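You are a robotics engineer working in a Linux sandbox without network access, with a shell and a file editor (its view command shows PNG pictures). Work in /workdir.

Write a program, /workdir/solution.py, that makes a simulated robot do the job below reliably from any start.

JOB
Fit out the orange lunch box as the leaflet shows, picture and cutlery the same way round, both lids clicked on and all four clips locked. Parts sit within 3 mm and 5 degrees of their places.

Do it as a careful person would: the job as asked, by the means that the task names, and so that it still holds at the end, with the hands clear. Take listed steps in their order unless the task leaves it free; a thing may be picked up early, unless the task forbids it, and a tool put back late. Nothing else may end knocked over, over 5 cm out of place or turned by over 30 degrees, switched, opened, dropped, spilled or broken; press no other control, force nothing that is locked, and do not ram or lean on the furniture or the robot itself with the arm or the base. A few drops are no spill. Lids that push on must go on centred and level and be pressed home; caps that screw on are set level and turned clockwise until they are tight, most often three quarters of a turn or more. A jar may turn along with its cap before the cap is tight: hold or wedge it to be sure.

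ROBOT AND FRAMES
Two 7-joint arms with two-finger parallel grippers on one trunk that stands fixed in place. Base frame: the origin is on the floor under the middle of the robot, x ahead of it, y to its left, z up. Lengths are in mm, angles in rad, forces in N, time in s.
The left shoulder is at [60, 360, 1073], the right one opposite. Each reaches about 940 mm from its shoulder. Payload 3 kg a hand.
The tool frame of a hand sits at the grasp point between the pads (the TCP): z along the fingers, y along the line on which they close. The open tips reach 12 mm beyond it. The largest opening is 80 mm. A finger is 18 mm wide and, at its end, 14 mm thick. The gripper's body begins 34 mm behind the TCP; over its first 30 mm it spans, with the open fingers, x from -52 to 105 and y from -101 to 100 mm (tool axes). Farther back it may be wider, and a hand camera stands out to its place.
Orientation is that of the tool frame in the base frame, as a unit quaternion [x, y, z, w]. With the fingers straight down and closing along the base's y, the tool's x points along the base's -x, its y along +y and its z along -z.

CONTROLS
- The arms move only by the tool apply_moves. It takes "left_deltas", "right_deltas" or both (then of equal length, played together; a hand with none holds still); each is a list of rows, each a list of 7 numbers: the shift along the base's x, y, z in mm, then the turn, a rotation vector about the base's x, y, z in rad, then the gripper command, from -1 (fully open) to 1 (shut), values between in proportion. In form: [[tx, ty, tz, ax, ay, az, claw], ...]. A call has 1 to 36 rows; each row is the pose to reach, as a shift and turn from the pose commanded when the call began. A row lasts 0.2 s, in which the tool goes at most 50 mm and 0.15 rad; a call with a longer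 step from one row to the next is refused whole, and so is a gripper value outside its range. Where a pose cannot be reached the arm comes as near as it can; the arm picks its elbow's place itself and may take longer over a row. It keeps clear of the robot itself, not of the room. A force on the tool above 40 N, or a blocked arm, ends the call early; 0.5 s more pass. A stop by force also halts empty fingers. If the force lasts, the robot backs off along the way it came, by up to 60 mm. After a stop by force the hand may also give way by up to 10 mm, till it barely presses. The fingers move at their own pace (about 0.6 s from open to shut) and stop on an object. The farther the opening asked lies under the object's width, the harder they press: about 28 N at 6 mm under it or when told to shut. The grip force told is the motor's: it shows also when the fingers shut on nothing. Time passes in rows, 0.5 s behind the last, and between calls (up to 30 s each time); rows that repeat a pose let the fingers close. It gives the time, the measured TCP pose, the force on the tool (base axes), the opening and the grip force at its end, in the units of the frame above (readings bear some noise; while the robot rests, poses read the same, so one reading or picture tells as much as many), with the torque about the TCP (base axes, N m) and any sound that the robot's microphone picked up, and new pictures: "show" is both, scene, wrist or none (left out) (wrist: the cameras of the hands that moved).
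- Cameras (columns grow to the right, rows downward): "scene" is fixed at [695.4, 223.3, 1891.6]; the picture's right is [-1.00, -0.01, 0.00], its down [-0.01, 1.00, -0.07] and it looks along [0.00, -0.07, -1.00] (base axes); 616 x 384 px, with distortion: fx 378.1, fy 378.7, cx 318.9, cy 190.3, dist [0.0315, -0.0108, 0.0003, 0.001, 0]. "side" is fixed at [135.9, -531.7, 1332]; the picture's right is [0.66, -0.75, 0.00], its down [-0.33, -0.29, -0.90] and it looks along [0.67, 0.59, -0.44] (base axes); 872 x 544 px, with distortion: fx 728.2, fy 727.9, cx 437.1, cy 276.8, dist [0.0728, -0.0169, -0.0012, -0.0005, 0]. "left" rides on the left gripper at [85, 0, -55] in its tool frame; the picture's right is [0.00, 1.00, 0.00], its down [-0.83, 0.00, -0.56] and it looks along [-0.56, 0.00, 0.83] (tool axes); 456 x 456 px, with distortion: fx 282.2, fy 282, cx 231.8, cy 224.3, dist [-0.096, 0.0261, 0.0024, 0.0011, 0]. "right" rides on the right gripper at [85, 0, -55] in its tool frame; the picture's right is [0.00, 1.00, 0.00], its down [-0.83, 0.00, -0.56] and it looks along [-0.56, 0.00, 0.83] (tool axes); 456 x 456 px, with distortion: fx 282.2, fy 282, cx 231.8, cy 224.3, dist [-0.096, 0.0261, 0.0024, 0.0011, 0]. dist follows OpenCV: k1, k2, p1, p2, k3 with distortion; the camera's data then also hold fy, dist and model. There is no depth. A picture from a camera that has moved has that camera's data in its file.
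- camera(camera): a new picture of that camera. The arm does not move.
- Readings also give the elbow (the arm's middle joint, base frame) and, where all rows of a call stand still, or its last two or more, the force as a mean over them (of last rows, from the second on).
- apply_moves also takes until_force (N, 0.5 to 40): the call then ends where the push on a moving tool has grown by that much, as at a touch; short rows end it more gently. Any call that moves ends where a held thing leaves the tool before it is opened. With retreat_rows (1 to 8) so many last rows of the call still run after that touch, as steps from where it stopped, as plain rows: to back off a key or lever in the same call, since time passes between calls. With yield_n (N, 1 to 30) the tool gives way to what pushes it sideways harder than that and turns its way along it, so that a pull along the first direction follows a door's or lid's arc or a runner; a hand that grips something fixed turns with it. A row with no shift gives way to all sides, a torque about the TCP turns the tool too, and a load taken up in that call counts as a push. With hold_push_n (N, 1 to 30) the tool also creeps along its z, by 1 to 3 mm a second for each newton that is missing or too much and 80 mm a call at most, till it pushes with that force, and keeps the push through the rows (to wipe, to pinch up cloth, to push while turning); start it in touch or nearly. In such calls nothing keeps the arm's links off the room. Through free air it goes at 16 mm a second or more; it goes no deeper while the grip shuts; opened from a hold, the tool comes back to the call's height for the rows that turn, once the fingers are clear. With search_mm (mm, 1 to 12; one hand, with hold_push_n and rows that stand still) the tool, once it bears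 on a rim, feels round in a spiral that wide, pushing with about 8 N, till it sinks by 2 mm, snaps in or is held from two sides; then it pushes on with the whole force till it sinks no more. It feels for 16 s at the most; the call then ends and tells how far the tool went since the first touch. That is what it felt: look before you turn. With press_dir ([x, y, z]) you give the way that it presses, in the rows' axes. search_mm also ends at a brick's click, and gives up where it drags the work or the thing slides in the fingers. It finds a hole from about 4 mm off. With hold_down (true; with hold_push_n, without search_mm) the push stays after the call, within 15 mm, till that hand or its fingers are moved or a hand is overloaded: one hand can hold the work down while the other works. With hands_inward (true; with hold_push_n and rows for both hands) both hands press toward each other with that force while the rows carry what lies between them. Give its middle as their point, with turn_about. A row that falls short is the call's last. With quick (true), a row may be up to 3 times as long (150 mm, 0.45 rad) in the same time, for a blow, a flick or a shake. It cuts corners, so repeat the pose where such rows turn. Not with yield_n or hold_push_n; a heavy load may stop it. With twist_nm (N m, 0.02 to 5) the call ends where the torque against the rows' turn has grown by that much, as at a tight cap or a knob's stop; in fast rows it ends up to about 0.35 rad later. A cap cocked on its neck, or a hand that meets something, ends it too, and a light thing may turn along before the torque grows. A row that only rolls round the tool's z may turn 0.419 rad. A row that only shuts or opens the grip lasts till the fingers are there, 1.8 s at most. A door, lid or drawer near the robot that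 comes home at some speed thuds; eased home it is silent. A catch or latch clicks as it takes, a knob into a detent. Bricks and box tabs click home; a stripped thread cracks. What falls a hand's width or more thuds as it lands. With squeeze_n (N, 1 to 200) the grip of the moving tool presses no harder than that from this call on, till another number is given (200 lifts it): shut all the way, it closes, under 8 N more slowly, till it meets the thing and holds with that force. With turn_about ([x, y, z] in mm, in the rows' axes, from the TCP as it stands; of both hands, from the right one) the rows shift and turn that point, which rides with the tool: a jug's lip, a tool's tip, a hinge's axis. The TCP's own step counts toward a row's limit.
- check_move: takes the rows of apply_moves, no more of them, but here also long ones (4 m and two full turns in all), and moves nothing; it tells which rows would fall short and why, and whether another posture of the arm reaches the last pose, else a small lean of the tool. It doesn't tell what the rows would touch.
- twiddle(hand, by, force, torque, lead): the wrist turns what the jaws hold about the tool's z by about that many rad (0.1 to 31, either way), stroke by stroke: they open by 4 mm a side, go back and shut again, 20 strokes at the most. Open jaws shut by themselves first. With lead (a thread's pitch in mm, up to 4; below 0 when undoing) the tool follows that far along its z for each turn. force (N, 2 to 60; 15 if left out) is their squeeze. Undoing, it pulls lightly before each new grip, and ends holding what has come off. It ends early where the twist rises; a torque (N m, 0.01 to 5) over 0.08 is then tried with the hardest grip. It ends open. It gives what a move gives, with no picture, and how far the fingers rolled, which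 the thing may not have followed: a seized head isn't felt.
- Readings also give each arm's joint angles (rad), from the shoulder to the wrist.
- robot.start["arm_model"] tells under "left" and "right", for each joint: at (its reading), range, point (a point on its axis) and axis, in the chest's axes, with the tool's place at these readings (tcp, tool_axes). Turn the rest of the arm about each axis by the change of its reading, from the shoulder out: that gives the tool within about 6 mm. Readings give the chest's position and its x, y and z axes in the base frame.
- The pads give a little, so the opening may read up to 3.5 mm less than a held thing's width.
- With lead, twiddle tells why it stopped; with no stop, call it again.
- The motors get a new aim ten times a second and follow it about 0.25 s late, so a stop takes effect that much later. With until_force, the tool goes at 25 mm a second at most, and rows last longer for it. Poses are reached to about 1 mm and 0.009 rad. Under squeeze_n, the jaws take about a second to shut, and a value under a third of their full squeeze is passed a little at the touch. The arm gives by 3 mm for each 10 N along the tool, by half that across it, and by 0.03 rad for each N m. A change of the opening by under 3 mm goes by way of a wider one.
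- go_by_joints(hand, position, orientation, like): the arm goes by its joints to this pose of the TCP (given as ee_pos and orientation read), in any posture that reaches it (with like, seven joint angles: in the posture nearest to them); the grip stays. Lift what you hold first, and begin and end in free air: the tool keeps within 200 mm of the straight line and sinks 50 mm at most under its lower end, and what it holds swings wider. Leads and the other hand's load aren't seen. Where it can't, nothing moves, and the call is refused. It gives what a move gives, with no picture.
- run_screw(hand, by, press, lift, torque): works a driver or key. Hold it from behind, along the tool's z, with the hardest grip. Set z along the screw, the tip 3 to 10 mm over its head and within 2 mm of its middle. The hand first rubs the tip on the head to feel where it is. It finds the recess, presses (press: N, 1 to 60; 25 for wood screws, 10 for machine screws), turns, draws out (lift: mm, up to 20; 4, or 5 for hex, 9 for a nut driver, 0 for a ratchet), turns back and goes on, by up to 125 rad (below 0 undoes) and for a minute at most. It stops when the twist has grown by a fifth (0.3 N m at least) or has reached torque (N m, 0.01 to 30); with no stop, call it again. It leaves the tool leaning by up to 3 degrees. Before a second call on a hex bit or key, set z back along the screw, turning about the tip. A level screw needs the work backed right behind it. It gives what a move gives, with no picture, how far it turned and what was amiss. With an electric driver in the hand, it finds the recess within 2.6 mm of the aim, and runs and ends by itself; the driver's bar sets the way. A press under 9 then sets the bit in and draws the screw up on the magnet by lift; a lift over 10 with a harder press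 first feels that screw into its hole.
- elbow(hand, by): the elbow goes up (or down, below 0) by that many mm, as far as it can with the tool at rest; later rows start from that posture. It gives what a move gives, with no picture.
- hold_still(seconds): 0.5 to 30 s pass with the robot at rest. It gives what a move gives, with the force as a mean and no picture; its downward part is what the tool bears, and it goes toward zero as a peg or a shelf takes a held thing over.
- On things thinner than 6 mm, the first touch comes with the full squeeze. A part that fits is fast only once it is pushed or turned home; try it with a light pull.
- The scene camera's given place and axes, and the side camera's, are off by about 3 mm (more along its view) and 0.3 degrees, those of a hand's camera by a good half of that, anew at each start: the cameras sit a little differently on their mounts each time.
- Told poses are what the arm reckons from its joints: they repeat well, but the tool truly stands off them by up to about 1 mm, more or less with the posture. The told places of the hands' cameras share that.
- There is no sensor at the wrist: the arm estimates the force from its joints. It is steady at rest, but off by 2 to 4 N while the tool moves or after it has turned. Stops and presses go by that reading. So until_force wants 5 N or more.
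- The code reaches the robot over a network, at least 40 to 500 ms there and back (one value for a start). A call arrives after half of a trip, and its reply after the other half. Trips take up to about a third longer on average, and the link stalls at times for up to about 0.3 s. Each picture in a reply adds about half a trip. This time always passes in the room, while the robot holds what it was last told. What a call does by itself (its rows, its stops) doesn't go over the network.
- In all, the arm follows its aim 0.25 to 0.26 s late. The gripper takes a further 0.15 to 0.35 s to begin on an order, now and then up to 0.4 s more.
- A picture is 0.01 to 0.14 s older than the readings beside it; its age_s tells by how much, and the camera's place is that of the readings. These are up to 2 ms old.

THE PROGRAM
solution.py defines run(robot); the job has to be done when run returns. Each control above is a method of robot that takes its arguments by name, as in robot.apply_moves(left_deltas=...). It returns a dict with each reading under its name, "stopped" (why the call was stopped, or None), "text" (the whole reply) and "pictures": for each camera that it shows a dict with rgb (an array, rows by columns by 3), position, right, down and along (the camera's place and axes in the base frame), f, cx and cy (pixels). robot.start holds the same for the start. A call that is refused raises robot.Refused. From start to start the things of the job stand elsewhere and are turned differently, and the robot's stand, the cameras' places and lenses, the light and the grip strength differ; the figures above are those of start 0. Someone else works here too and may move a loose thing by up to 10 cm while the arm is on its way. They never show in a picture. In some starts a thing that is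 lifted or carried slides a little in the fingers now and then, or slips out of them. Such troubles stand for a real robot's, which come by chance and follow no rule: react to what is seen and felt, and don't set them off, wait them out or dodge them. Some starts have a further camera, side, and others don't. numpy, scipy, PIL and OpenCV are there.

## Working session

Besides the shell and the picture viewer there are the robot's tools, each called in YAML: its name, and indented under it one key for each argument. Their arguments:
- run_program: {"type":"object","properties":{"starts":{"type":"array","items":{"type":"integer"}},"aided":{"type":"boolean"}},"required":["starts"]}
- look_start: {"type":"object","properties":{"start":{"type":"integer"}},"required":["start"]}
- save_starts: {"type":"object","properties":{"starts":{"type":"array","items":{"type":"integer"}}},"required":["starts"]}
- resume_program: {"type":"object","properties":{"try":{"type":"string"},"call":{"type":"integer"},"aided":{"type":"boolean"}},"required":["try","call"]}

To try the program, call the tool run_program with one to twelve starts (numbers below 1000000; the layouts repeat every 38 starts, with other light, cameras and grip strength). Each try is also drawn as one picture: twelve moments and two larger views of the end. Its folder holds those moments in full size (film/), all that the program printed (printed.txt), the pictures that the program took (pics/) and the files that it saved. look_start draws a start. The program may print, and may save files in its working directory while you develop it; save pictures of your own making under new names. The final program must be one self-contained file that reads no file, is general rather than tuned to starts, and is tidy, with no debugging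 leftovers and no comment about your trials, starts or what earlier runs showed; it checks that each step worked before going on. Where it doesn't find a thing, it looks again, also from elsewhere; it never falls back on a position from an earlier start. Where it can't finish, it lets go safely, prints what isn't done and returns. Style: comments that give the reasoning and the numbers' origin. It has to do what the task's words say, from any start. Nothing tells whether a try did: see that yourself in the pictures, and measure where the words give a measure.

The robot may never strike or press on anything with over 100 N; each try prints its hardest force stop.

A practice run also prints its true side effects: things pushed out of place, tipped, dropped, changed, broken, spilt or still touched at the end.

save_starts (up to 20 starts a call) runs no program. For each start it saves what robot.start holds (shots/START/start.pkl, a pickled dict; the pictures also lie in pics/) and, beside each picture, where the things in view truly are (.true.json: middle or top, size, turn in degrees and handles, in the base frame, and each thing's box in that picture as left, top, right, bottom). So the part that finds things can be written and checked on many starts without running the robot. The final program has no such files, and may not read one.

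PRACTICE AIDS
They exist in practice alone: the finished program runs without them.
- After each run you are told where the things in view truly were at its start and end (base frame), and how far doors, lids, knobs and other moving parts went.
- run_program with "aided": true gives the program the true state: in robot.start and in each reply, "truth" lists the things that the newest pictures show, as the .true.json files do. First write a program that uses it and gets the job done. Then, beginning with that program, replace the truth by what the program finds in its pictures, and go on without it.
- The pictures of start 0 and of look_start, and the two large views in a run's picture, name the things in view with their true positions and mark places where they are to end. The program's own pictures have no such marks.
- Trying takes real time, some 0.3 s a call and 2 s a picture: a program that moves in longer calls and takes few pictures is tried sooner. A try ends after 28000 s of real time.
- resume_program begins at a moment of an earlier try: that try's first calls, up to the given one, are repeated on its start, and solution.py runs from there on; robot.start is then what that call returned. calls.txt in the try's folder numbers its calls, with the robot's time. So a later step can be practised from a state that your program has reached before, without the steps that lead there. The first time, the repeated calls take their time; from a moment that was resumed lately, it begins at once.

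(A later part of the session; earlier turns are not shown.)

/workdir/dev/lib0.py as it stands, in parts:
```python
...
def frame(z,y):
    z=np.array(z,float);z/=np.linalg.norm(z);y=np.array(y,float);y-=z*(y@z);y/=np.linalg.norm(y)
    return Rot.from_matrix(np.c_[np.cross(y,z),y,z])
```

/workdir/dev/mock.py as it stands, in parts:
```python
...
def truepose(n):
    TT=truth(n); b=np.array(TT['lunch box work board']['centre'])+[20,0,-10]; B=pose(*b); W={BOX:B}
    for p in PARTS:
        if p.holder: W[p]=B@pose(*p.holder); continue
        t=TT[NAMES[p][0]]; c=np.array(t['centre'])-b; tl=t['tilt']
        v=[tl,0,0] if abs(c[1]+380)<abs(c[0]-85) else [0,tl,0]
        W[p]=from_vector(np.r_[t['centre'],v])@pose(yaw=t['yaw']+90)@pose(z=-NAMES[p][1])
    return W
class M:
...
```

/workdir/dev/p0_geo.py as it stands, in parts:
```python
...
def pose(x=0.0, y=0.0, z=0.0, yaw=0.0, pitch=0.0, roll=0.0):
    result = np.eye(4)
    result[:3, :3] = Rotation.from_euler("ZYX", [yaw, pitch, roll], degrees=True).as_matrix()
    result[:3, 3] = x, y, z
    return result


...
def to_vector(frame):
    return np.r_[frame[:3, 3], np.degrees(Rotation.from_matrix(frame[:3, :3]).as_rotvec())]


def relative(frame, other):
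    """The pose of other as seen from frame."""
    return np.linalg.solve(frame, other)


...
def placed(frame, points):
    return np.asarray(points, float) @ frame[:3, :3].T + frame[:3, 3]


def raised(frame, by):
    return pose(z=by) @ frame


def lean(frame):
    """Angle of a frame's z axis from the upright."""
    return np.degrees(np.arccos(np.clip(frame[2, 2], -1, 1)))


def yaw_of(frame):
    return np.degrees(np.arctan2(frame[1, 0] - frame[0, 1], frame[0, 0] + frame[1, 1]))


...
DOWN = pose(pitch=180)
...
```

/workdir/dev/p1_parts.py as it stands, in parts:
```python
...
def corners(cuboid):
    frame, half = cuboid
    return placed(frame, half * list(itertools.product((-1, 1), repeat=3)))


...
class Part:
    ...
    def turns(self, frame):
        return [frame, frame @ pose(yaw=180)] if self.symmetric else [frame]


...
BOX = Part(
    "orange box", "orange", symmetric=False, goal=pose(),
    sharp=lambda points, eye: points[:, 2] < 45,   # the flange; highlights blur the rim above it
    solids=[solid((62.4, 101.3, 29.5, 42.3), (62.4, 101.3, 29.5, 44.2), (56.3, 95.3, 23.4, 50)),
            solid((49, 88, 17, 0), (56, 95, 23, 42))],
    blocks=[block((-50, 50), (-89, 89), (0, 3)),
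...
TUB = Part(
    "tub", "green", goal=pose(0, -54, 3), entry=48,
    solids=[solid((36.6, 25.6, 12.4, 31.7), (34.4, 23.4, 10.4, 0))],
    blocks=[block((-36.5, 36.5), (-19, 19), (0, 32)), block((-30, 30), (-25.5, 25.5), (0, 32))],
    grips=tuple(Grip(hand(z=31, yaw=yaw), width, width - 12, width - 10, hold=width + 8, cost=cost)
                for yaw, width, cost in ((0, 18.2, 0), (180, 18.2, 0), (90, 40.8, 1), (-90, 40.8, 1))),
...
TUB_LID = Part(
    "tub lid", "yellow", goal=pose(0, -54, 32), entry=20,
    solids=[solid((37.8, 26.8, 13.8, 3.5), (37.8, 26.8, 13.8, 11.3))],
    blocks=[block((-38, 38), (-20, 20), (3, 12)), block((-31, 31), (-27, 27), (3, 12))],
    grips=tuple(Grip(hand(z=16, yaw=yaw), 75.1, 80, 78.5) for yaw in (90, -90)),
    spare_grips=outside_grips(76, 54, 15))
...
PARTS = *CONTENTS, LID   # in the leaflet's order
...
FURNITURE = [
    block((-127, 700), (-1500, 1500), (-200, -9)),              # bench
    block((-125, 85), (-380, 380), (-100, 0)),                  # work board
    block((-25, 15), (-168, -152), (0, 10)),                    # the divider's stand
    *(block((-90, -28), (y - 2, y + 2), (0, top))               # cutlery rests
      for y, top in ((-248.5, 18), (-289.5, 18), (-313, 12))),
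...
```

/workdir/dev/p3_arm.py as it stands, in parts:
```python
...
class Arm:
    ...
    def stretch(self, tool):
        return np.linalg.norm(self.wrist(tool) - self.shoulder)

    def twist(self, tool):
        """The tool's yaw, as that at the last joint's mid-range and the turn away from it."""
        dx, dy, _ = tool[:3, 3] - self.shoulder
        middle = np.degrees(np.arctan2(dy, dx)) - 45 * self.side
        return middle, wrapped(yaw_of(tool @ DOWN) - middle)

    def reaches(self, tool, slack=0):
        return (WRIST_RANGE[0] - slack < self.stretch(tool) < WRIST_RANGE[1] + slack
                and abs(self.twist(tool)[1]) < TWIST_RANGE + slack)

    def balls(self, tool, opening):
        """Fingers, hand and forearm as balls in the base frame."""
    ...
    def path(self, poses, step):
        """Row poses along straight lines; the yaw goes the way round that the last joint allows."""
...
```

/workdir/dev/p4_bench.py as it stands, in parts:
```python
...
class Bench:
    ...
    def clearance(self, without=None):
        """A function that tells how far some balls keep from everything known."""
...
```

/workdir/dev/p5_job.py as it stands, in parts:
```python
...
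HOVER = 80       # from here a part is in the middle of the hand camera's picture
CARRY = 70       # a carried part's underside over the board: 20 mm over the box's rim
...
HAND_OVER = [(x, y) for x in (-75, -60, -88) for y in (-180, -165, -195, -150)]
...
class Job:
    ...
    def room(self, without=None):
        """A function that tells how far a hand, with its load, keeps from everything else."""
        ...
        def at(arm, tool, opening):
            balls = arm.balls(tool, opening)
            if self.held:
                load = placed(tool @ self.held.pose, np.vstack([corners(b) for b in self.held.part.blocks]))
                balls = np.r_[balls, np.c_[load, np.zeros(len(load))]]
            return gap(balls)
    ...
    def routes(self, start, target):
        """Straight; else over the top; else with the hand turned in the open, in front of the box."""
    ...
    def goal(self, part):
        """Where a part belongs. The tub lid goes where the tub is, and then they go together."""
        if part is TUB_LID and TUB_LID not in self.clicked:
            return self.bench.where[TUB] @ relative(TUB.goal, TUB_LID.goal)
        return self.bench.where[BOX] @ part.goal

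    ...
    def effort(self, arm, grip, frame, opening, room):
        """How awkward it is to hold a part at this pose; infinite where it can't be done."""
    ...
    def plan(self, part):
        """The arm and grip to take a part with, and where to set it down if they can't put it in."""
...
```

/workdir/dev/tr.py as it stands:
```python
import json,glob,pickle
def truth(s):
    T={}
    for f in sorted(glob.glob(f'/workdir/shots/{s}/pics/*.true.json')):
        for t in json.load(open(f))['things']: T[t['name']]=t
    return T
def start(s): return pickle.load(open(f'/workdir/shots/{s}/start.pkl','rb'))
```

```bash
cd /workdir/runs/015_start23; ls . pics | head -60; head -50 log.txt | cut -c1-220
```

```text
.:
calls.txt
film
film.png
log.txt
pics
printed.txt
shots.pkl
solution.py

pics:
000_left.json
000_left.png
000_right.json
000_right.png
000_scene.json
000_scene.png
000_side.json
000_side.png
003_left.json
003_left.png
006_left.json
006_left.png
008_left.json
008_left.png
017_left.json
017_left.png
026_left.json
026_left.png
034_left.json
034_left.png
044_left.json
044_left.png
052_left.json
052_left.png
061_left.json
061_left.png
070_left.json
070_left.png
079_left.json
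079_left.png
088_left.json
088_left.png
096_left.json
096_left.png
105_left.json
105_left.png
  measure orange box free 0.89 flat 0.82 seen 1.00 [-15.3 235.6  -0.2  -0.   -0.    0.4] free-flat [ 1.2  0.  -0.5  0.   0.  -0.5]
  measure orange box free 0.88 flat 0.82 seen 1.00 [ -15.3  235.6   -0.2    0.    -0.  -179.6] free-flat [-0.9 -0.  -0.4  0.  -0.7 -0.5]
  measure orange box free 0.88 flat 0.82 seen 1.00 [ -15.6  235.6   -0.2   -0.    -0.  -179.6] free-flat [ 0.9  0.2 -0.6  0.9 -3.8 -0.3]
  measure orange box free 0.88 flat 0.82 seen 1.00 [-15.6 235.6  -0.2  -0.    0.    0.4] free-flat [-0.9 -0.2 -0.6 -0.9  3.9 -0.3]
  measure orange box free 0.88 flat 0.82 seen 1.00 [-15.3 235.6  -0.2  -0.   -0.    0.4] free-flat [ 0.9  0.  -0.4 -0.   0.7 -0.5]
    2.6 r [ 379.7 -450.3 1003. ] e-45 yaw -0.0 [ 0.1 -0. ] err [-0.1 -0.3  0.1] F 0.2 -0.8 0.9 w 79.9 0.0
    4.4 l [683.8 235.2 939.9] e10 yaw -0.1 [0.1 0.2] err [ 0.3 -0.2  0.7] F -2.8 -0.6 0.6 w 79.9 0.0
  LOOK 0 | div 680 75 791 y0 t0 | tub 721 0 785 y0 t0 | spoon 647 -50 784 y0 t0 | fork 605 -50 783 y0 t0 | tlid 717 -169 771 y-76 t9 | lid 675 485 799 y0 t0 | box 685 235 794 y0 t0
roughness 0.0059703644 0.019278131 [684.7 235.7 768.6   0.    0.   -0. ]
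STEP divider
    6.7 l [  19.9 -279.2  189.6] e15 yaw -0.0 [ 0.3 -0. ] err [-0.   0.8 -0.4] F 0.1 -0.3 -2.3 w 79.9 0.1
  LOOK 1 | div 680 75 791 y0 t0 | tub 721 0 785 y0 t0 | spoon 647 -50 784 y0 t0 | fork 605 -50 783 y0 t0 | tlid 717 -169 771 y-76 t9 | lid 675 485 799 y0 t0 | box 685 235 794 y0 t0
  measure tub free 0.98 flat 0.97 seen 1.00 [  36.  -235.9    0.7   -0.    -0.    -0.1] free-flat [-0.4 -0.1  0.9  0.2  0.   0.1]
  measure tub free 0.98 flat 0.97 seen 1.00 [  36.  -235.9    0.7   -0.     0.   179.8] free-flat [ 0.4  0.1  0.9 -0.2 -0.   0.2]
  measure tub free 0.98 flat 0.97 seen 1.00 [  36.  -235.9    0.7   -0.    -0.    -0.1] free-flat [-0.4 -0.1  0.9  0.2  0.   0.1]
  measure tub free 0.98 flat 0.97 seen 1.00 [  36.  -235.9    0.7   -0.     0.   179.9] free-flat [ 0.4  0.1  0.9 -0.2 -0.1  0.1]
  measure tub free 0.98 flat 0.97 seen 1.00 [  36.  -235.9    0.7   -0.    -0.    -0.1] free-flat [-0.4 -0.1  0.9  0.2  0.   0.1]
  measure tub lid free 1.00 flat 0.76 seen 1.00 [  33.1 -405.3   -9.1    0.    -0.   103.2] free-flat [ 1.4  0.7  5.  -2.4 -8.7  1.2]
  measure tub lid free 1.00 flat 0.75 seen 1.00 [  33.1 -405.3   -9.1    0.    -0.   103.2] free-flat [ 1.3  0.7  5.  -2.4 -8.7  1.2]
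  measure tub lid free 1.00 flat 0.76 seen 1.00 [  33.1 -405.3   -9.1    0.    -0.   103.2] free-flat [ 1.4  0.7  5.  -2.4 -8.7  1.2]
  measure tub lid free 1.00 flat 0.75 seen 1.00 [  33.1 -405.3   -9.1    0.    -0.   103.2] free-flat [ 1.4  0.7  5.  -2.4 -8.7  1.2]
  measure tub lid free 1.00 flat 0.76 seen 1.00 [  33.1 -405.3   -9.1    0.    -0.   103.2] free-flat [ 1.4  0.7  5.  -2.4 -8.7  1.2]
PLAN divider left [ 0.  0. 39.  0. -0.  0.] None
    8.8 l [  -5.6 -160.5  119.4] e18 yaw -0.2 [-0.1 -0.1] err [-0.6 -0.5  0.4] F -0.4 0.8 0.7 w 19.7 0.1
  LOOK 2 | div 680 75 791 y0 t0 | tub 721 0 785 y0 t0 | spoon 647 -50 784 y0 t0 | fork 605 -50 783 y0 t0 | tlid 717 -169 771 y-76 t9 | lid 675 485 799 y0 t0 | box 685 235 794 y0 t0
  measure divider free 0.99 flat 0.98 seen 1.00 [  -6.6 -160.4    0.2    0.     0.    -0. ] free-flat [-1.9  0.2  4.   0.2  7.4 -0. ]
    10.0 l [  -6.2 -160.9   63.3] e18 yaw -0.2 [-0.  -0.1] err [ 0.4 -0.5  0.1] F -1.3 -1.2 1.7 w 19.7 0.1
    13.0 l [  -6.8 -160.3   38.7] e19 yaw -0.1 [-0. -0.] err [-0.2  0.1 -0.5] F -0.2 0.5 0.9 w 19.7 0.0
    14.2 l [  -6.8 -160.3   38.7] e19 yaw -0.1 [-0. -0.] err [-0.2  0.1 -0.4] F -0.1 0.8 0.8 w 2.2 33.3
    15.4 l [  -7.  -160.7   58.7] e19 yaw -0.1 [-0. -0.] err [-0.4 -0.3 -0.4] F 1.3 0.1 -1.2 w 2.2 32.6
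    16.6 l [  -7.  -160.1  113.4] e17 yaw -0.1 [-0. -0.] err [-0.3  0.3 -0.6] F -0.3 0.7 -0.2 w 2.2 33.0
    18.2 l [ -0.9 -18.3 111.5] e12 yaw -0.1 [-0.1  0. ] err [-0.7 -0.4  0. ] F -0.5 0.6 0.1 w 2.2 33.6
  LOOK 3 | div 686 217 863 y0 t0 | tub 721 0 785 y0 t0 | spoon 647 -50 784 y0 t0 | fork 605 -50 783 y0 t0 | tlid 717 -169 771 y-76 t9 | lid 675 485 799 y0 t0 | box 685 235 794 y0 t0
  in hand divider 0.58 seen 0.49 [ 1.3  1.7  1.7  0.   7.5 -2. ] off nominal [ 1.   1.6  1.2  0.   7.5 -2.1]
TROUBLE the divider doesn't sit in the hand as it should
    20.2 l [ -74.6 -179.2  108.5] e19 yaw 0.0 [ 0. -0.] err [0.7 0.7 0. ] F -0.3 3.3 -0.6 w 2.2 33.1
    27.1 l [ -75.1 -180.    39.1] e20 yaw -0.1 [-0. -0.] err [ 0.  -0.2  6.6] F 1.2 -0.7 -0.4 w 2.2 33.0 stopped in row 31 (left hand): the force on the tool changed by as much as was asked; the commanded pose now lies o
    28.9 l [ -75.1 -180.    39.1] e20 yaw -0.1 [-0. -0.] err [0. 0. 0.] F 0.5 0.2 -0.5 w 14.3 0.1
    30.3 l [ -75.  -179.1   83.5] e19 yaw -0.1 [-0. -0.] err [ 0.1  0.9 -0.6] F 0.7 -0.6 -0.2 w 14.3 0.2
    31.3 l [ -75.1 -179.6  110.2] e18 yaw -0.1 [-0. -0.] err [-0.1 -0.5  0.2] F -0.7 -0.4 -0.4 w 14.3 0.0
STEP divider
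PLAN divider left [ 0.  0. 39.  0. -0.  0.] None
    32.6 l [ -75.3 -180.9  119.4] e18 yaw -0.1 [-0. -0.] err [-0.4 -0.8 -0.2] F 0.3 -1.9 0.4 w 20.3 0.0
  LOOK 4 | div 612 55 791 y0 t0 | tub 721 0 785 y0 t0 | spoon 647 -50 784 y0 t0 | fork 605 -50 783 y0 t0 | tlid 717 -169 771 y-76 t9 | lid 675 485 799 y0 t0 | box 685 235 794 y0 t0
  measure divider free 0.99 flat 0.99 seen 1.00 [ -74.9 -180.1    0.2   -0.     0.    -0. ] free-flat [-2.3 -0.   3.6 -0.   4.9  0. ]
    34.0 l [ -74.6 -180.8   63.7] e19 yaw 0.3 [ 0. -0.] err [ 0.3 -0.8  0.5] F 0.5 0.1 -1.0 w 20.3 0.0
    37.1 l [ -74.9 -180.3   39.2] e20 yaw 0.3 [ 0. -0.] err [-0.  -0.3  0. ] F 0.8 0.6 3.2 w 20.3 0.2
    38.3 l [ -74.9 -180.3   39.3] e20 yaw 0.3 [ 0. -0.] err [-0.  -0.2  0.1] F 0.4 -0.1 3.2 w 2.2 33.3
    39.5 l [ -75.2 -179.8   59.7] e20 yaw 0.5 [ 0. -0.] err [-0.3  0.3  0.5] F 1.2 0.7 -0.6 w 2.2 32.3
    40.7 l [ -74.7 -179.4  114.1] e17 yaw 0.5 [ 0. -0.] err [ 0.2  0.6 -0.2] F -0.9 -1.0 2.0 w 2.2 32.6
```

```bash
cd /workdir; cat dev/ld.py dev/mont.py; python3 dev/mont.py 2 1.5 runs/015_start23/pics/008_left.png runs/015_start23/pics/017_left.png; head -25 runs/015_start23/calls.txt | cut -c1-150
```

```text
import pickle,glob,os,json,time
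from tr import *
from mont import mont
for f in ('p0_geo','p1_parts','p2_vis','p3_arm','p4_bench'): exec(open(f'/workdir/dev/{f}.py').read())
np.set_printoptions(suppress=True,precision=2,linewidth=200)
def toolof(rep,h):
    T=pose(*rep[h+'_ee_pos']); T[:3,:3]=Rotation.from_quat(rep[h+'_orientation']).as_matrix(); return T
def draw(v,im=None,k=2):
    if im is None: im=cv2.resize((v.rgb[:,:,::-1]*255*(1-.4*v.hidden[:,:,None])).astype(np.uint8),None,fx=k,fy=k,interpolation=cv2.INTER_CUBIC)
    if not hasattr(v,'last'): return im
    px,n,o,f,s,m=v.last
    for p,ff,ss,mm in zip(px,f,s,m):
        q=((p+.5)*k).astype(int)
        if ss and 0<=q[0]<im.shape[1] and 0<=q[1]<im.shape[0]: im[q[1],q[0]]=(0,255,0) if mm else (255,0,255); im[q[1]-1,q[0]]=im[q[1],q[0]]
    return im
def getview(s,i):
    st,REC=pickle.load(open(f'/workdir/runs/014_start{s}/rec.pkl','rb')); X,Y,_=truth(s)['orange lunch box']['centre']
    h,tag,rep,rr=REC[i];T=toolof(rep,h); v=View(rr['pictures'][h],placed(T,CAMERA_AT))
    T0=toolof(st,h); e=View(st['pictures'][h],placed(T0,CAMERA_AT)).camera_error(T0,80); v.eye=placed(T,CAMERA_AT+e); v.hidden|=v.cover(finger_solids(80),T,3)
    return v,pose(X,Y,769)
def rect(v,P,z,ys,xs,k=10,grid=5):
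    y=np.arange(ys[1],ys[0],-1/k);x=np.arange(xs[1],xs[0],-1/k); G=np.stack([*np.meshgrid(x,y,indexing='ij'),np.full((len(x),len(y)),z)],-1)
    im=np.ascontiguousarray((np.clip(cv2.remap(v.rgb,v.project(placed(P,G)).astype(np.float32),None,cv2.INTER_CUBIC),0,1)[:,:,::-1]*255).astype(np.uint8))
    for gy in range(int(np.ceil(ys[0]/grid))*grid,int(ys[1]),grid):
        if gy%10==0: cv2.putText(im,str(gy),(int((ys[1]-gy)*k)-8,10),0,.35,(255,255,255))
        for gx in range(int(np.ceil(xs[0]/grid))*grid,int(xs[1]),grid):
            cv2.circle(im,(int(round((ys[1]-gy)*k)),int(round((xs[1]-gx)*k))),1,(255,255,0),-1)
            if gx%10==0: cv2.putText(im,str(gx),(0,int((xs[1]-gx)*k)+3),0,.35,(255,255,255))
    return im

NAMES={BOX:('orange lunch box',25),LID:('balloon lunch box lid',5),DIVIDER:('lunch box divider',22),TUB:('pickle tub',16),TUB_LID:('pickle tub lid',6),FORK:('small fork',2),SPOON:('small spoon',3)}
def err(part,P,TT):
    n,h=NAMES[part]; t=TT[n]
    return np.r_[placed(P,[0,0,h])-t['centre'],wrapped(yaw_of(P)-t['yaw']-90,180 if part.symmetric or part is BOX else 360),lean(P)-t['tilt']]
def log(*a): pass
import sys,cv2,numpy as np,glob,os
def mont(files,cols=3,scale=1.0,flip=True,out='/workdir/dev/m.png'):
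    ims=[]
    for f in files:
        im=cv2.imread(f) if isinstance(f,str) else f
        if flip and im.shape[0]==im.shape[1]: im=im[::-1,::-1]
        im=cv2.resize(im,None,fx=scale,fy=scale,interpolation=cv2.INTER_CUBIC if scale>1 else cv2.INTER_AREA)
        if isinstance(f,str): cv2.putText(im,os.path.basename(f)[:-4],(3,14),0,0.5,(0,255,255),1)
        ims.append(im)
    H=max(i.shape[0] for i in ims);W=max(i.shape[1] for i in ims)
    ims=[cv2.copyMakeBorder(i,0,H-i.shape[0],0,W-i.shape[1],0) for i in ims]
    cols=min(cols,len(ims))
    while len(ims)%cols: ims.append(ims[0]*0)
    cv2.imwrite(out,np.vstack([np.hstack(ims[i:i+cols]) for i in range(0,len(ims),cols)]))
if __name__=='__main__':
    mont(sys.argv[3:],int(sys.argv[1]),float(sys.argv[2]))
1 2.6 s apply_moves
2 4.4 s apply_moves
3 4.5 s camera
4 6.7 s apply_moves
5 6.8 s camera
6 8.8 s apply_moves
7 8.9 s camera
8 10.0 s apply_moves
9 13.0 s apply_moves
10 14.2 s apply_moves
11 15.4 s apply_moves
12 16.6 s apply_moves
13 18.2 s apply_moves
14 18.3 s camera
15 20.2 s apply_moves
16 27.1 s apply_moves
17 28.9 s apply_moves
18 30.3 s apply_moves
19 31.3 s apply_moves
20 32.6 s apply_moves
21 32.7 s camera
22 34.0 s apply_moves
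23 37.1 s apply_moves
24 38.3 s apply_moves
25 39.5 s apply_moves
```

View /workdir/dev/m.png

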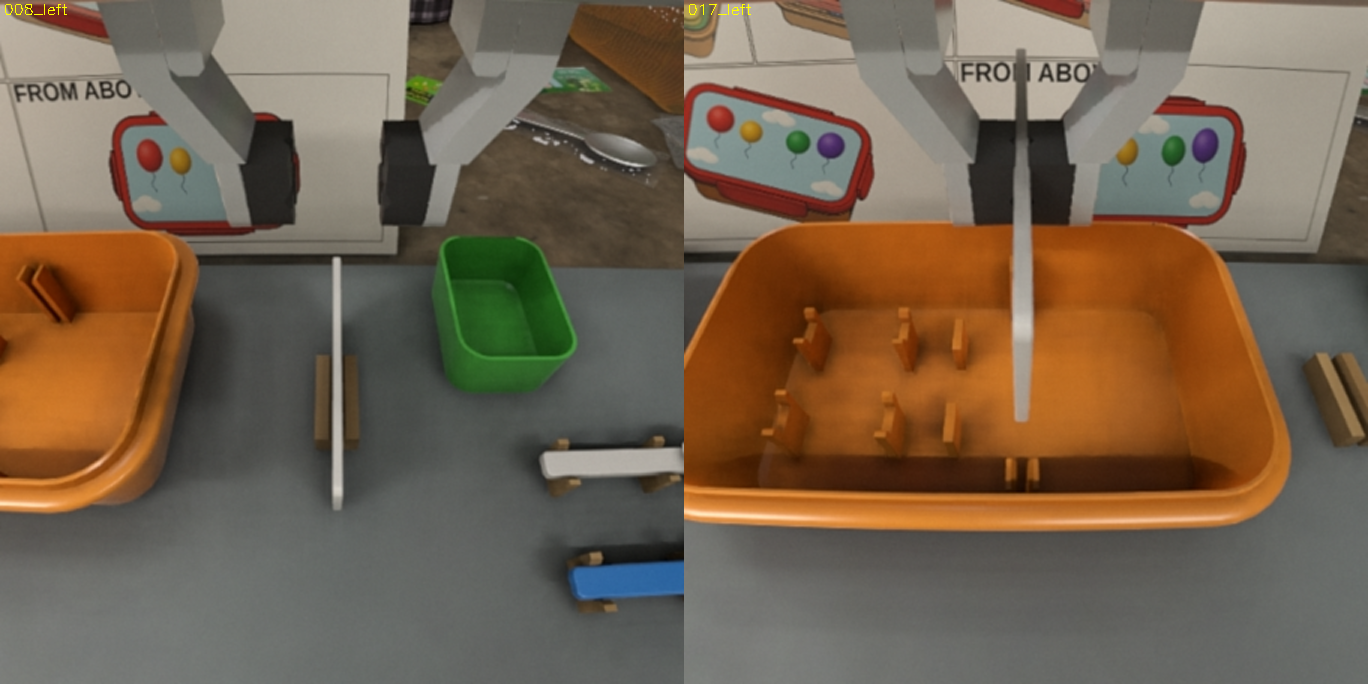

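```bash
cd /workdir/dev; for s in 3 5; do python3 mock.py $s >/dev/null 2>&1; grep -n -B6 -m1 TROUBLE /tmp/mock/log.txt | cut -c1-170; grep PLAN /tmp/mock/log.txt | head -4; done
python3 - <<'EOF'
from mock import *
for n in (10,13,18,27,32,35):
    W=truepose(n); print(n,W[BOX][:3,3],*[(p.name,to_vector(relative(W[BOX],W[p]))[:3],round(yaw_of(W[p])),round(lean(W[p]))) for p in (TUB,TUB_LID)])
EOF
```

```text
86-    57.400000000000276 r [ -38.9 -407.8   87.1] e2 yaw 124.0 [ 8.9 -0.2] err [0. 0. 0.] F 0.0 0.0 0.0 w 75 0.0 
87-    59.80000000000031 r [ -0.1 -53.9 118.2] e-28 yaw 90.1 [0. 0.] err [0. 0. 0.] F 0.0 0.0 0.0 w 75 0.0 
88-  LOOK 9
89-  in hand tub lid 1.00 seen 0.80 [-0.1 -0.   0.4 -0.1 -0.3  0.2] off nominal [-0.1 -0.   0.4 -0.1 -0.3  0.2]
90-  confirm orange box 0.93 seen 0.69 [ 0.1 -0.1 -0.1 -0.   0.  -0.1]
91-  confirm tub 0.52 seen 0.73 [ 0.1 -0.1  0.1 -0.   0.  -0. ]
92:TROUBLE the tub is not where it was
PLAN divider left [ 0.  0. 39.  0. -0.  0.] None
PLAN tub right [ 0.  0. 31.  0. -0.  0.] None
PLAN tub lid right [ 0.  0. 16.  0. -0. 90.] None
PLAN tub lid right [ 0.  0. 16.  0. -0. 90.] None
88-    56.40000000000026 r [ -38.1 -403.9   88. ] e-2 yaw 53.0 [10.2 -0.1] err [ 0. -0.  0.] F 0.0 0.0 0.0 w 75 0.0 
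89-    58.800000000000296 r [ -0.2 -53.8 118.2] e47 yaw 90.1 [ 0. -0.] err [ 0. -0.  0.] F 0.0 0.0 0.0 w 75 0.0 
90-  LOOK 9
91-  in hand tub lid 1.00 seen 0.80 [-0.2  0.   0.3  0.1  0.1  0. ] off nominal [-0.2  0.   0.3  0.1  0.1  0. ]
92-  confirm orange box 0.93 seen 0.69 [ 0.1 -0.1 -0.1 -0.  -0.  -0. ]
93-  confirm tub 0.52 seen 0.73 [-0.1  0.2  0.1  0.  -0.  -0. ]
94:TROUBLE the tub is not where it was
PLAN divider left [ 0.  0. 39.  0. -0.  0.] None
PLAN tub right [  0.   0.  31.   0.  -0. 180.] None
PLAN tub lid right [  0.   0.  16.  -0.  -0. -90.] None
10 [685. 135. 769.] ('tub', array([  36., -235.,    0.]), 0, 0) ('tub lid', array([ 133., -287.,   -9.]), 152, 0)
13 [735. 185. 769.] ('tub', array([ 132., -286.,   -9.]), 139, 0) ('tub lid', array([  14. , -391.8,   -1.9]), -138, 12)
18 [785. 185. 769.] ('tub', array([  36., -235.,    0.]), 0, 0) ('tub lid', array([ -73. , -387.1,   -1.7]), -176, 18)
27 [685. 135. 769.] ('tub', array([ 129., -260.,   -9.]), 103, 0) ('tub lid', array([ -69. , -399.8,   -3.9]), 15, 12)
32 [685. 135. 769.] ('tub', array([  36., -235.,    0.]), 0, 0) ('tub lid', array([ 117.6, -317. ,   -6. ]), 3, 4)
35 [785. 235. 769.] ('tub', array([ 101.2, -245. ,   -2.8]), 166, 10) ('tub lid', array([  70., -359.,    0.]), 138, 0)
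```

```bash
cd /workdir/dev; cat > t.py <<'EOF'
from mock import *
from collections import Counter
print(sorted(Counter(tuple(truepose(n)[BOX][:2,3].astype(int).tolist()) for n in range(38)).items()))
def setup(n,part):
    m=M(n); j=Job(m); j.bench.frame=m.B; j.bench.where=dict(m.W)
    for p in PARTS[:PARTS.index(part)]: j.bench.where[p]=m.B@p.goal
    return m,j
for n,part in ((10,TUB_LID),(13,TUB),(18,TUB_LID),(27,TUB_LID),(35,TUB)):
    m,j=setup(n,part); room=j.room(part); at=j.bench.where[part]
    print('==',n,part.name,at[:3,3])
    for arm in j.arms:
        print(arm.name,'in',[ [round(j.effort(arm,g,goal,g.leave,room),1) for goal in part.turns(j.goal(part))] for g in part.grips])
        out=[(j.effort(arm,g,at,g.enter,room),g) for g in part.spare_grips+part.grips]
        ok=[(e,g) for e,g in out if e<np.inf]
        print(' out',len(ok),'reach',sum(arm.reaches(at@g.tool) for e,g in out), [(round(e,1),to_vector(g.tool@DOWN)[[0,1,3,4,5]]) for e,g in sorted(ok,key=lambda a:a[0])[:3]])
    spots = [j.bench.frame @ pose(x, y, yaw=yaw) for x, y in HAND_OVER for yaw in range(0, 360, 30)]
    gap = j.bench.clearance(part); body = np.vstack([corners(cuboid) for cuboid in part.blocks]) + [0, 0, 6]
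    free=[s for s in spots if gap(np.c_[placed(s, body), np.full(len(body), 4)]) > 0]
    print('free',len(free),'left ok',sum(any(j.effort(j.arms[0],g,s,g.enter,room)<np.inf for g in part.grips) for s in free))
EOF
python3 t.py 2>&1 | sed 's/np.float64//g; s/array//g' | cut -c1-260
```

```text
[((635, 135), 1), ((635, 185), 3), ((685, 85), 3), ((685, 135), 8), ((685, 185), 4), ((685, 235), 2), ((685, 285), 1), ((735, 135), 1), ((735, 185), 4), ((785, 135), 4), ((785, 185), 5), ((785, 235), 2)]
== 10 tub lid [ 818. -152.  760.]
left in [[inf, (0.2)], [(0.2), inf]]
 out 0 reach 0 []
right in [[(1.3), inf], [inf, (1.3)]]
 out 0 reach 70 []
free 118 left ok 90
== 13 tub [ 867. -101.  760.]
left in [[(0.6), (1.2)], [(1.2), (0.6)], [inf, (1.3)], [(1.3), inf]]
 out 0 reach 0 []
right in [[inf, inf], [inf, inf], [inf, inf], [inf, inf]]
 out 0 reach 8 []
free 126 left ok 126
== 18 tub lid [ 712.  -202.1  767.3]
left in [[inf, (1.2)], [(1.2), inf]]
 out 0 reach 0 []
right in [[inf, inf], [inf, inf]]
 out 33 reach 156 [((0.4), ([  0.,   0.,  -0.,  -0., -90.])), ((1.4), ([  0.,   0.,  -0.,  -0., -90.])), ((1.4), ([ 0.,  0.,  0., -0., 90.]))]
free 118 left ok 90
== 27 tub lid [ 616.  -264.8  765.1]
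left in [[inf, (0.2)], [(0.2), inf]]
 out 1 reach 7 [((6.4), ([ -0. ,   9. , -23.5, -23.5, -87.8]))]
right in [[(1.3), inf], [inf, (1.3)]]
 out 33 reach 178 [((0.5), ([ 0.,  0.,  0., -0., 90.])), ((1.3), ([  0.,   0.,  -0.,  -0., -90.])), ((1.5), ([ 0.,  0.,  0., -0., 90.]))]
free 118 left ok 90
== 35 tub [886.2 -10.  766.2]
left in [[(0.7), (1.3)], [(1.3), (0.7)], [(2.6), (1.4)], [(1.4), (2.6)]]
 out 0 reach 0 []
right in [[inf, inf], [inf, inf], [inf, inf], [inf, inf]]
 out 0 reach 0 []
free 126 left ok 126
```

```bash
cd /workdir/dev; cat > why.py <<'EOF'
from mock import *
FN=['bench','board','stand','rest','rest','rest','lidblock','leaflet','rack','flat','tall']
def setup(n,part):
    m=M(n); j=Job(m); j.bench.frame=m.B; j.bench.where=dict(m.W)
    for p in PARTS[:PARTS.index(part)]: j.bench.where[p]=m.B@p.goal
    return m,j
def why(j,part,arm,tool,op):
    B=[(p.name,j.bench.where[p]@f,h) for p in j.bench.where if p is not part for f,h in p.blocks]+[(n,j.bench.frame@f,h) for n,(f,h) in zip(FN,FURNITURE)]
    b=arm.balls(tool,op); r=[]
    for n,f,h in B:
        o=np.abs(placed(np.linalg.inv(f),b[:,:3]))-h; d=np.linalg.norm(np.maximum(o,0),axis=1)+np.minimum(o.max(1),0)-b[:,3]
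        r.append((round(float(d.min()),1),n,placed(np.linalg.inv(tool),b[d.argmin(),:3]).round().tolist()))
    return min(r)
EOF
cat > t.py <<'EOF'
from why import *
for n,part in ((10,TUB_LID),(13,TUB)):
    m,j=setup(n,part); at=j.bench.where[part]; arm=j.arms[1]; R=[]
    for g in part.spare_grips+part.grips:
        t=at@g.tool
        if arm.reaches(t): R.append((min(why(j,part,arm,p,g.enter)+(k,) for k,p in enumerate((t,t@pose(z=-HOVER),raised(t,CARRY)))),to_vector(g.tool@DOWN).round().tolist(),round(arm.stretch(t)),[arm.reaches(p) for p in (t@pose(z=-HOVER),raised(t,CARRY))]))
    print(n,*sorted(R,reverse=True)[:5],sep='\n')
EOF
python3 t.py; for s in 18 27 32; do python3 mock.py $s >/dev/null 2>&1; grep -n -B4 -m1 TROUBLE /tmp/mock/log.txt | cut -c1-170; done; cd ..; python3 dev/mont.py 2 1.5 shots/{10,13}/pics/000_right.png  shots/{35,37}/pics/000_right.png
```

```text
10
((-1.7, 'board', [9.0, 54.0, 12.0], 0), [0.0, 0.0, 15.0, -16.0, -16.0, -89.0], 665, [np.True_, np.True_])
((-2.2, 'flat', [-9.0, -54.0, 12.0], 0), [0.0, 0.0, 16.0, -24.0, -24.0, -88.0], 651, [np.True_, np.True_])
((-2.9, 'board', [9.0, 54.0, 12.0], 0), [0.0, 0.0, 15.0, -8.0, -8.0, -90.0], 682, [np.True_, np.True_])
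((-4.7, 'board', [9.0, 54.0, 12.0], 0), [-0.0, 9.0, 16.0, -24.0, -24.0, -88.0], 645, [np.True_, np.True_])
((-4.9, 'flat', [-9.0, -54.0, 12.0], 0), [0.0, -9.0, 15.0, -8.0, -8.0, -90.0], 688, [np.True_, np.True_])
13
((-3.2, 'tub lid', [90.0, 28.0, -70.0], 0), [0.0, 0.0, 29.0, -24.0, -24.0, -88.0], 695, [np.True_, np.True_])
((-4.4, 'tub lid', [90.0, 28.0, -70.0], 0), [-0.0, 9.0, 29.0, -24.0, -24.0, -88.0], 687, [np.True_, np.True_])
((-7.3, 'tub lid', [90.0, 28.0, -70.0], 0), [0.0, -9.0, 29.0, -31.0, -31.0, -86.0], 689, [np.True_, np.True_])
((-16.2, 'tub lid', [90.0, 28.0, -70.0], 0), [0.0, 0.0, 29.0, -31.0, -31.0, -86.0], 682, [np.True_, np.True_])
((-23.5, 'tub lid', [90.0, 28.0, -70.0], 0), [-0.0, 9.0, 29.0, -31.0, -31.0, -86.0], 675, [np.True_, np.True_])
89-INSPECT tub 0.3 mm 0.1 deg [-0.1  0.2  0.2  0.   0.   0.1]
90-  measure divider free 0.97 flat 0.99 seen 1.00 [  1.4 -17.6   3.1  -0.    0.    0. ] free-flat [-2.3 -0.6  3.4 -1.2 -2.3  0.2]
91-INSPECT divider 1.5 mm 0.0 deg [1.5 0.4 0.2 0.  0.  0. ]
92-STEP tub lid
93:TROUBLE neither hand can take the tub lid as it lies
89-INSPECT tub 0.4 mm 0.1 deg [  -0.1    0.1    0.4   -0.     0.  -179.9]
90-  measure divider free 0.97 flat 0.98 seen 1.00 [  0.7 -17.9   3.1  -0.    0.    0.1] free-flat [-2.4 -0.5  3.4 -1.1 -1.6  0.1]
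91-INSPECT divider 0.8 mm 0.1 deg [ 0.7  0.   0.2 -0.   0.   0.1]
92-STEP tub lid
93:TROUBLE neither hand can take the tub lid as it lies
75-INSPECT divider 1.0 mm 0.0 deg [ 0.9  0.2  0.3  0.   0.  -0. ]
76-STEP tub lid
77-PLAN tub lid right [  0.   0.  16.  -0.  -0. -90.] None
78-    43.200000000000074 l [-304.8  315.1  233.8] e-51 yaw 0.0 [ 0. -0.] err [0. 0. 0.] F 0.0 0.0 0.0 w 80.0 0.1 
79:TROUBLE no free way for the right arm
```

View /workdir/dev/m.png

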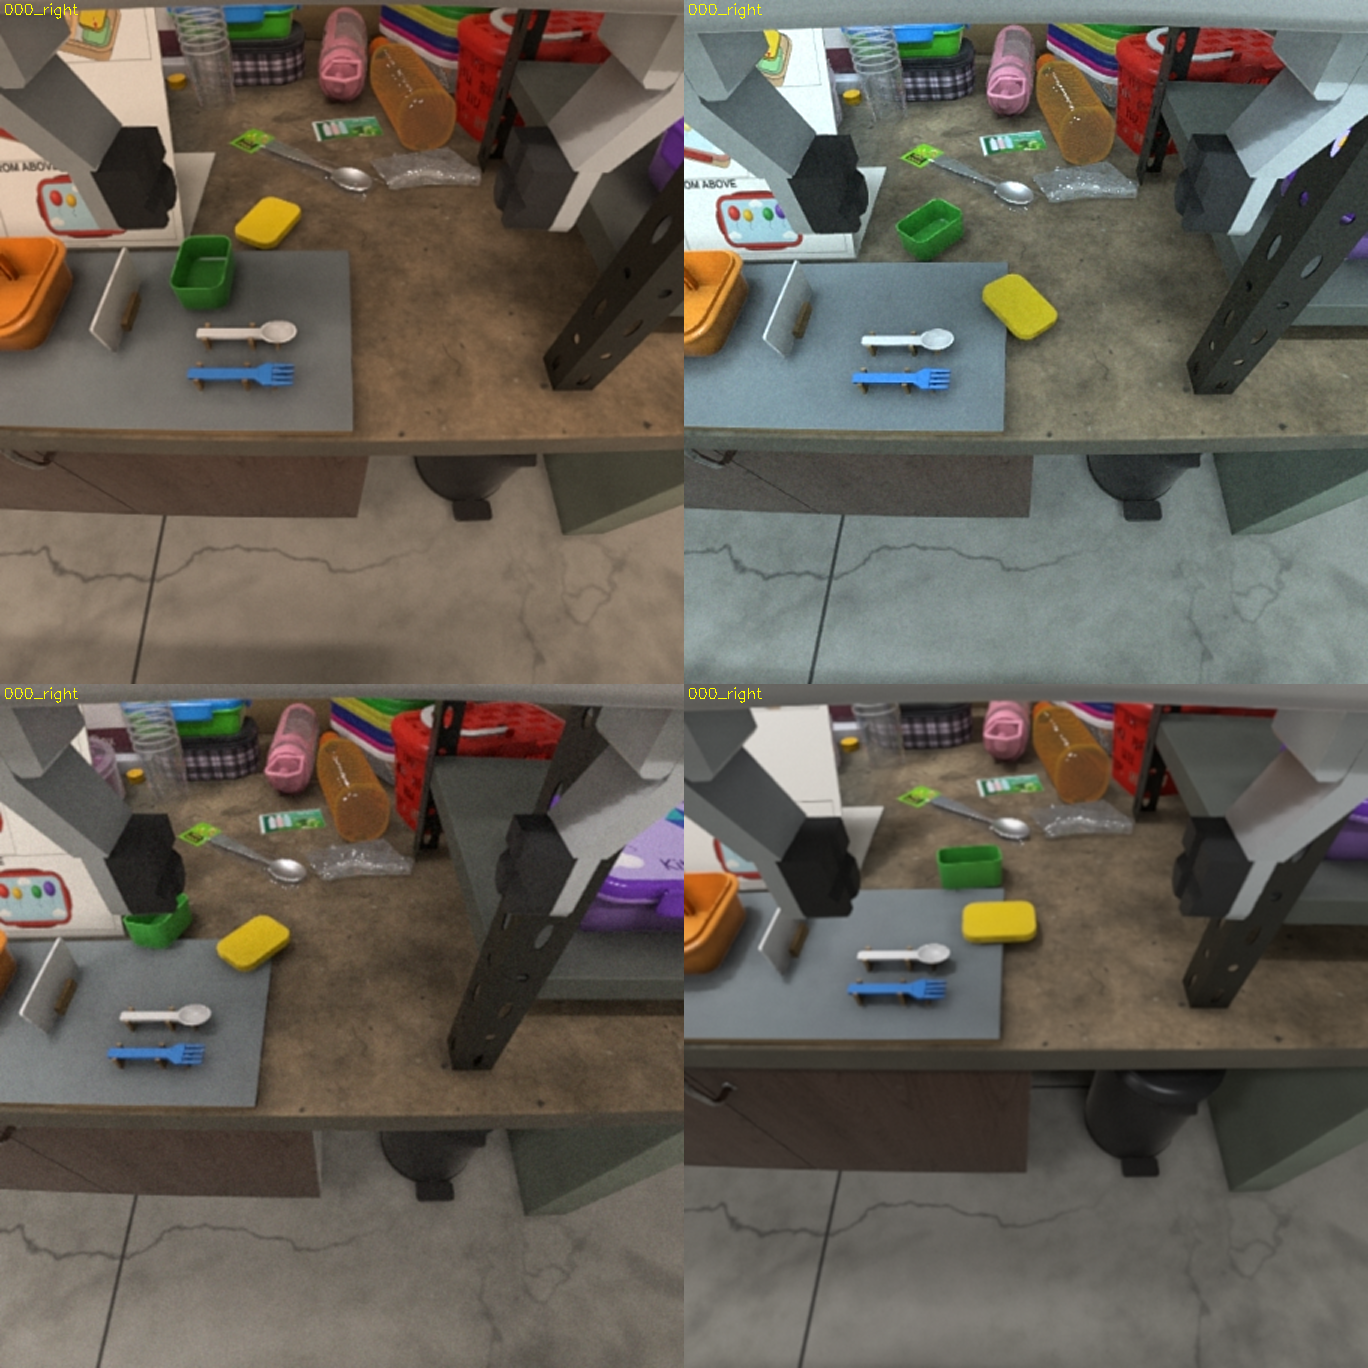

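```bash
cd /workdir/dev; cat > t.py <<'EOF'
from why import *
m,j=setup(32,TUB_LID); arm,g,s=j.plan(TUB_LID); t=j.bench.where[TUB_LID]@g.tool@pose(z=-HOVER)
print(arm.name,t[:3,3],arm.twist(t),arm.stretch(t),why(j,None,arm,t,80), arm.stretch(arm.rest))
for r in j.routes(arm.rest,t):
    rows=arm.path([arm.rest,*r],12)
    print(len(rows),[ (i,round(arm.stretch(x)),round(arm.twist(x)[1])) for i,x in enumerate(rows) if not arm.reaches(x,5)][:2],min((*why(j,None,arm,x,80),i) for i,x in enumerate(rows)))
EOF
python3 t.py;  python3 mock.py 27 >/dev/null 2>&1; grep "measure tub lid" /tmp/mock/log.txt | cut -c1-170;  python3 mock.py 5 >/dev/null 2>&1; tail -5 /tmp/mock/log.txt | cut -c1-170; grep -h -B3 -A1 click ../runs/00[6-8]*/log.txt | head -30 | cut -c1-200
```

```text
right [ 809.3 -182.   858.8] (np.float64(58.36665116929926), np.float64(34.633348830700726)) 696.2704576714095 (59.5, 'flat', [9.0, -54.0, 12.0]) 280.1925928930791
44 [] (-12.5, 'rack', [0.0, -72.0, -90.0], 16)
57 [(43, 711, 35), (44, 709, 35)] (-11.4, 'rack', [0.0, -72.0, -90.0], 17)
86 [(72, 711, 35), (73, 709, 35)] (59.5, 'flat', [9.0, -54.0, 12.0], 85)
82 [(68, 711, 35), (69, 709, 35)] (59.5, 'flat', [9.0, -54.0, 12.0], 81)
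104 [(90, 711, 35), (91, 709, 35)] (59.5, 'flat', [9.0, -54.0, 12.0], 103)
65 [(46, 711, 33), (47, 722, 35)] (-11.4, 'rack', [-0.0, -72.0, -90.0], 21)
94 [(74, 707, 33), (75, 715, 34)] (59.5, 'flat', [9.0, -54.0, 12.0], 93)
90 [(71, 711, 34), (72, 722, 35)] (59.5, 'flat', [9.0, -54.0, 12.0], 89)
112 [(92, 706, 33), (93, 714, 34)] (59.5, 'flat', [9.0, -54.0, 12.0], 111)
77 [(50, 712, 29), (51, 723, 31)] (-11.4, 'rack', [-0.0, -72.0, -90.0], 27)
106 [(77, 708, 31), (78, 715, 32)] (59.5, 'flat', [9.0, -54.0, 12.0], 105)
102 [(75, 712, 34), (76, 723, 34)] (59.5, 'flat', [9.0, -54.0, 12.0], 101)
124 [(95, 706, 31), (96, 713, 32)] (59.5, 'flat', [9.0, -54.0, 12.0], 123)
  measure tub lid free 1.00 flat 0.90 seen 0.83 [ -68.4 -401.9   -9.9    0.     0.    12.9] free-flat [ 0.9 -1.3 -4.3  2.  -3.1  1.8]
  measure tub lid free 1.00 flat 0.90 seen 0.83 [ -68.4 -401.9   -9.9    0.     0.    12.9] free-flat [ 0.9 -1.2 -4.2  2.3 -3.2  1.9]
  measure tub lid free 1.00 flat 0.90 seen 0.83 [ -68.4 -401.9   -9.9    0.     0.    12.9] free-flat [ 0.9 -1.3 -4.4  1.8 -3.1  1.8]
  measure tub lid free 1.00 flat 0.90 seen 0.83 [ -68.4 -401.9   -9.9    0.     0.    12.9] free-flat [ 0.9 -1.2 -4.1  2.4 -3.2  1.9]
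  measure tub lid free 1.00 flat 0.90 seen 0.83 [ -68.4 -401.9   -9.9    0.     0.    12.9] free-flat [ 0.9 -1.1 -3.9  2.5 -3.2  1.9]
  in hand tub lid 1.00 seen 0.80 [-0.2  0.   0.3  0.1  0.1  0. ] off nominal [-0.2  0.   0.3  0.1  0.1  0. ]
  confirm orange box 0.93 seen 0.69 [ 0.1 -0.1 -0.1 -0.  -0.  -0. ]
  confirm tub 0.52 seen 0.73 [-0.1  0.2  0.1  0.  -0.  -0. ]
TROUBLE the tub is not where it was
    63.000000000000355 r [-304.8 -584.9  233.7] e-38 yaw -0.0 [-0. -0.] err [ 0. -0.  0.] F 0.0 0.0 0.0 w 75 0.0 grep: ../runs/00[6-8]*/log.txt: No such file or directory
```

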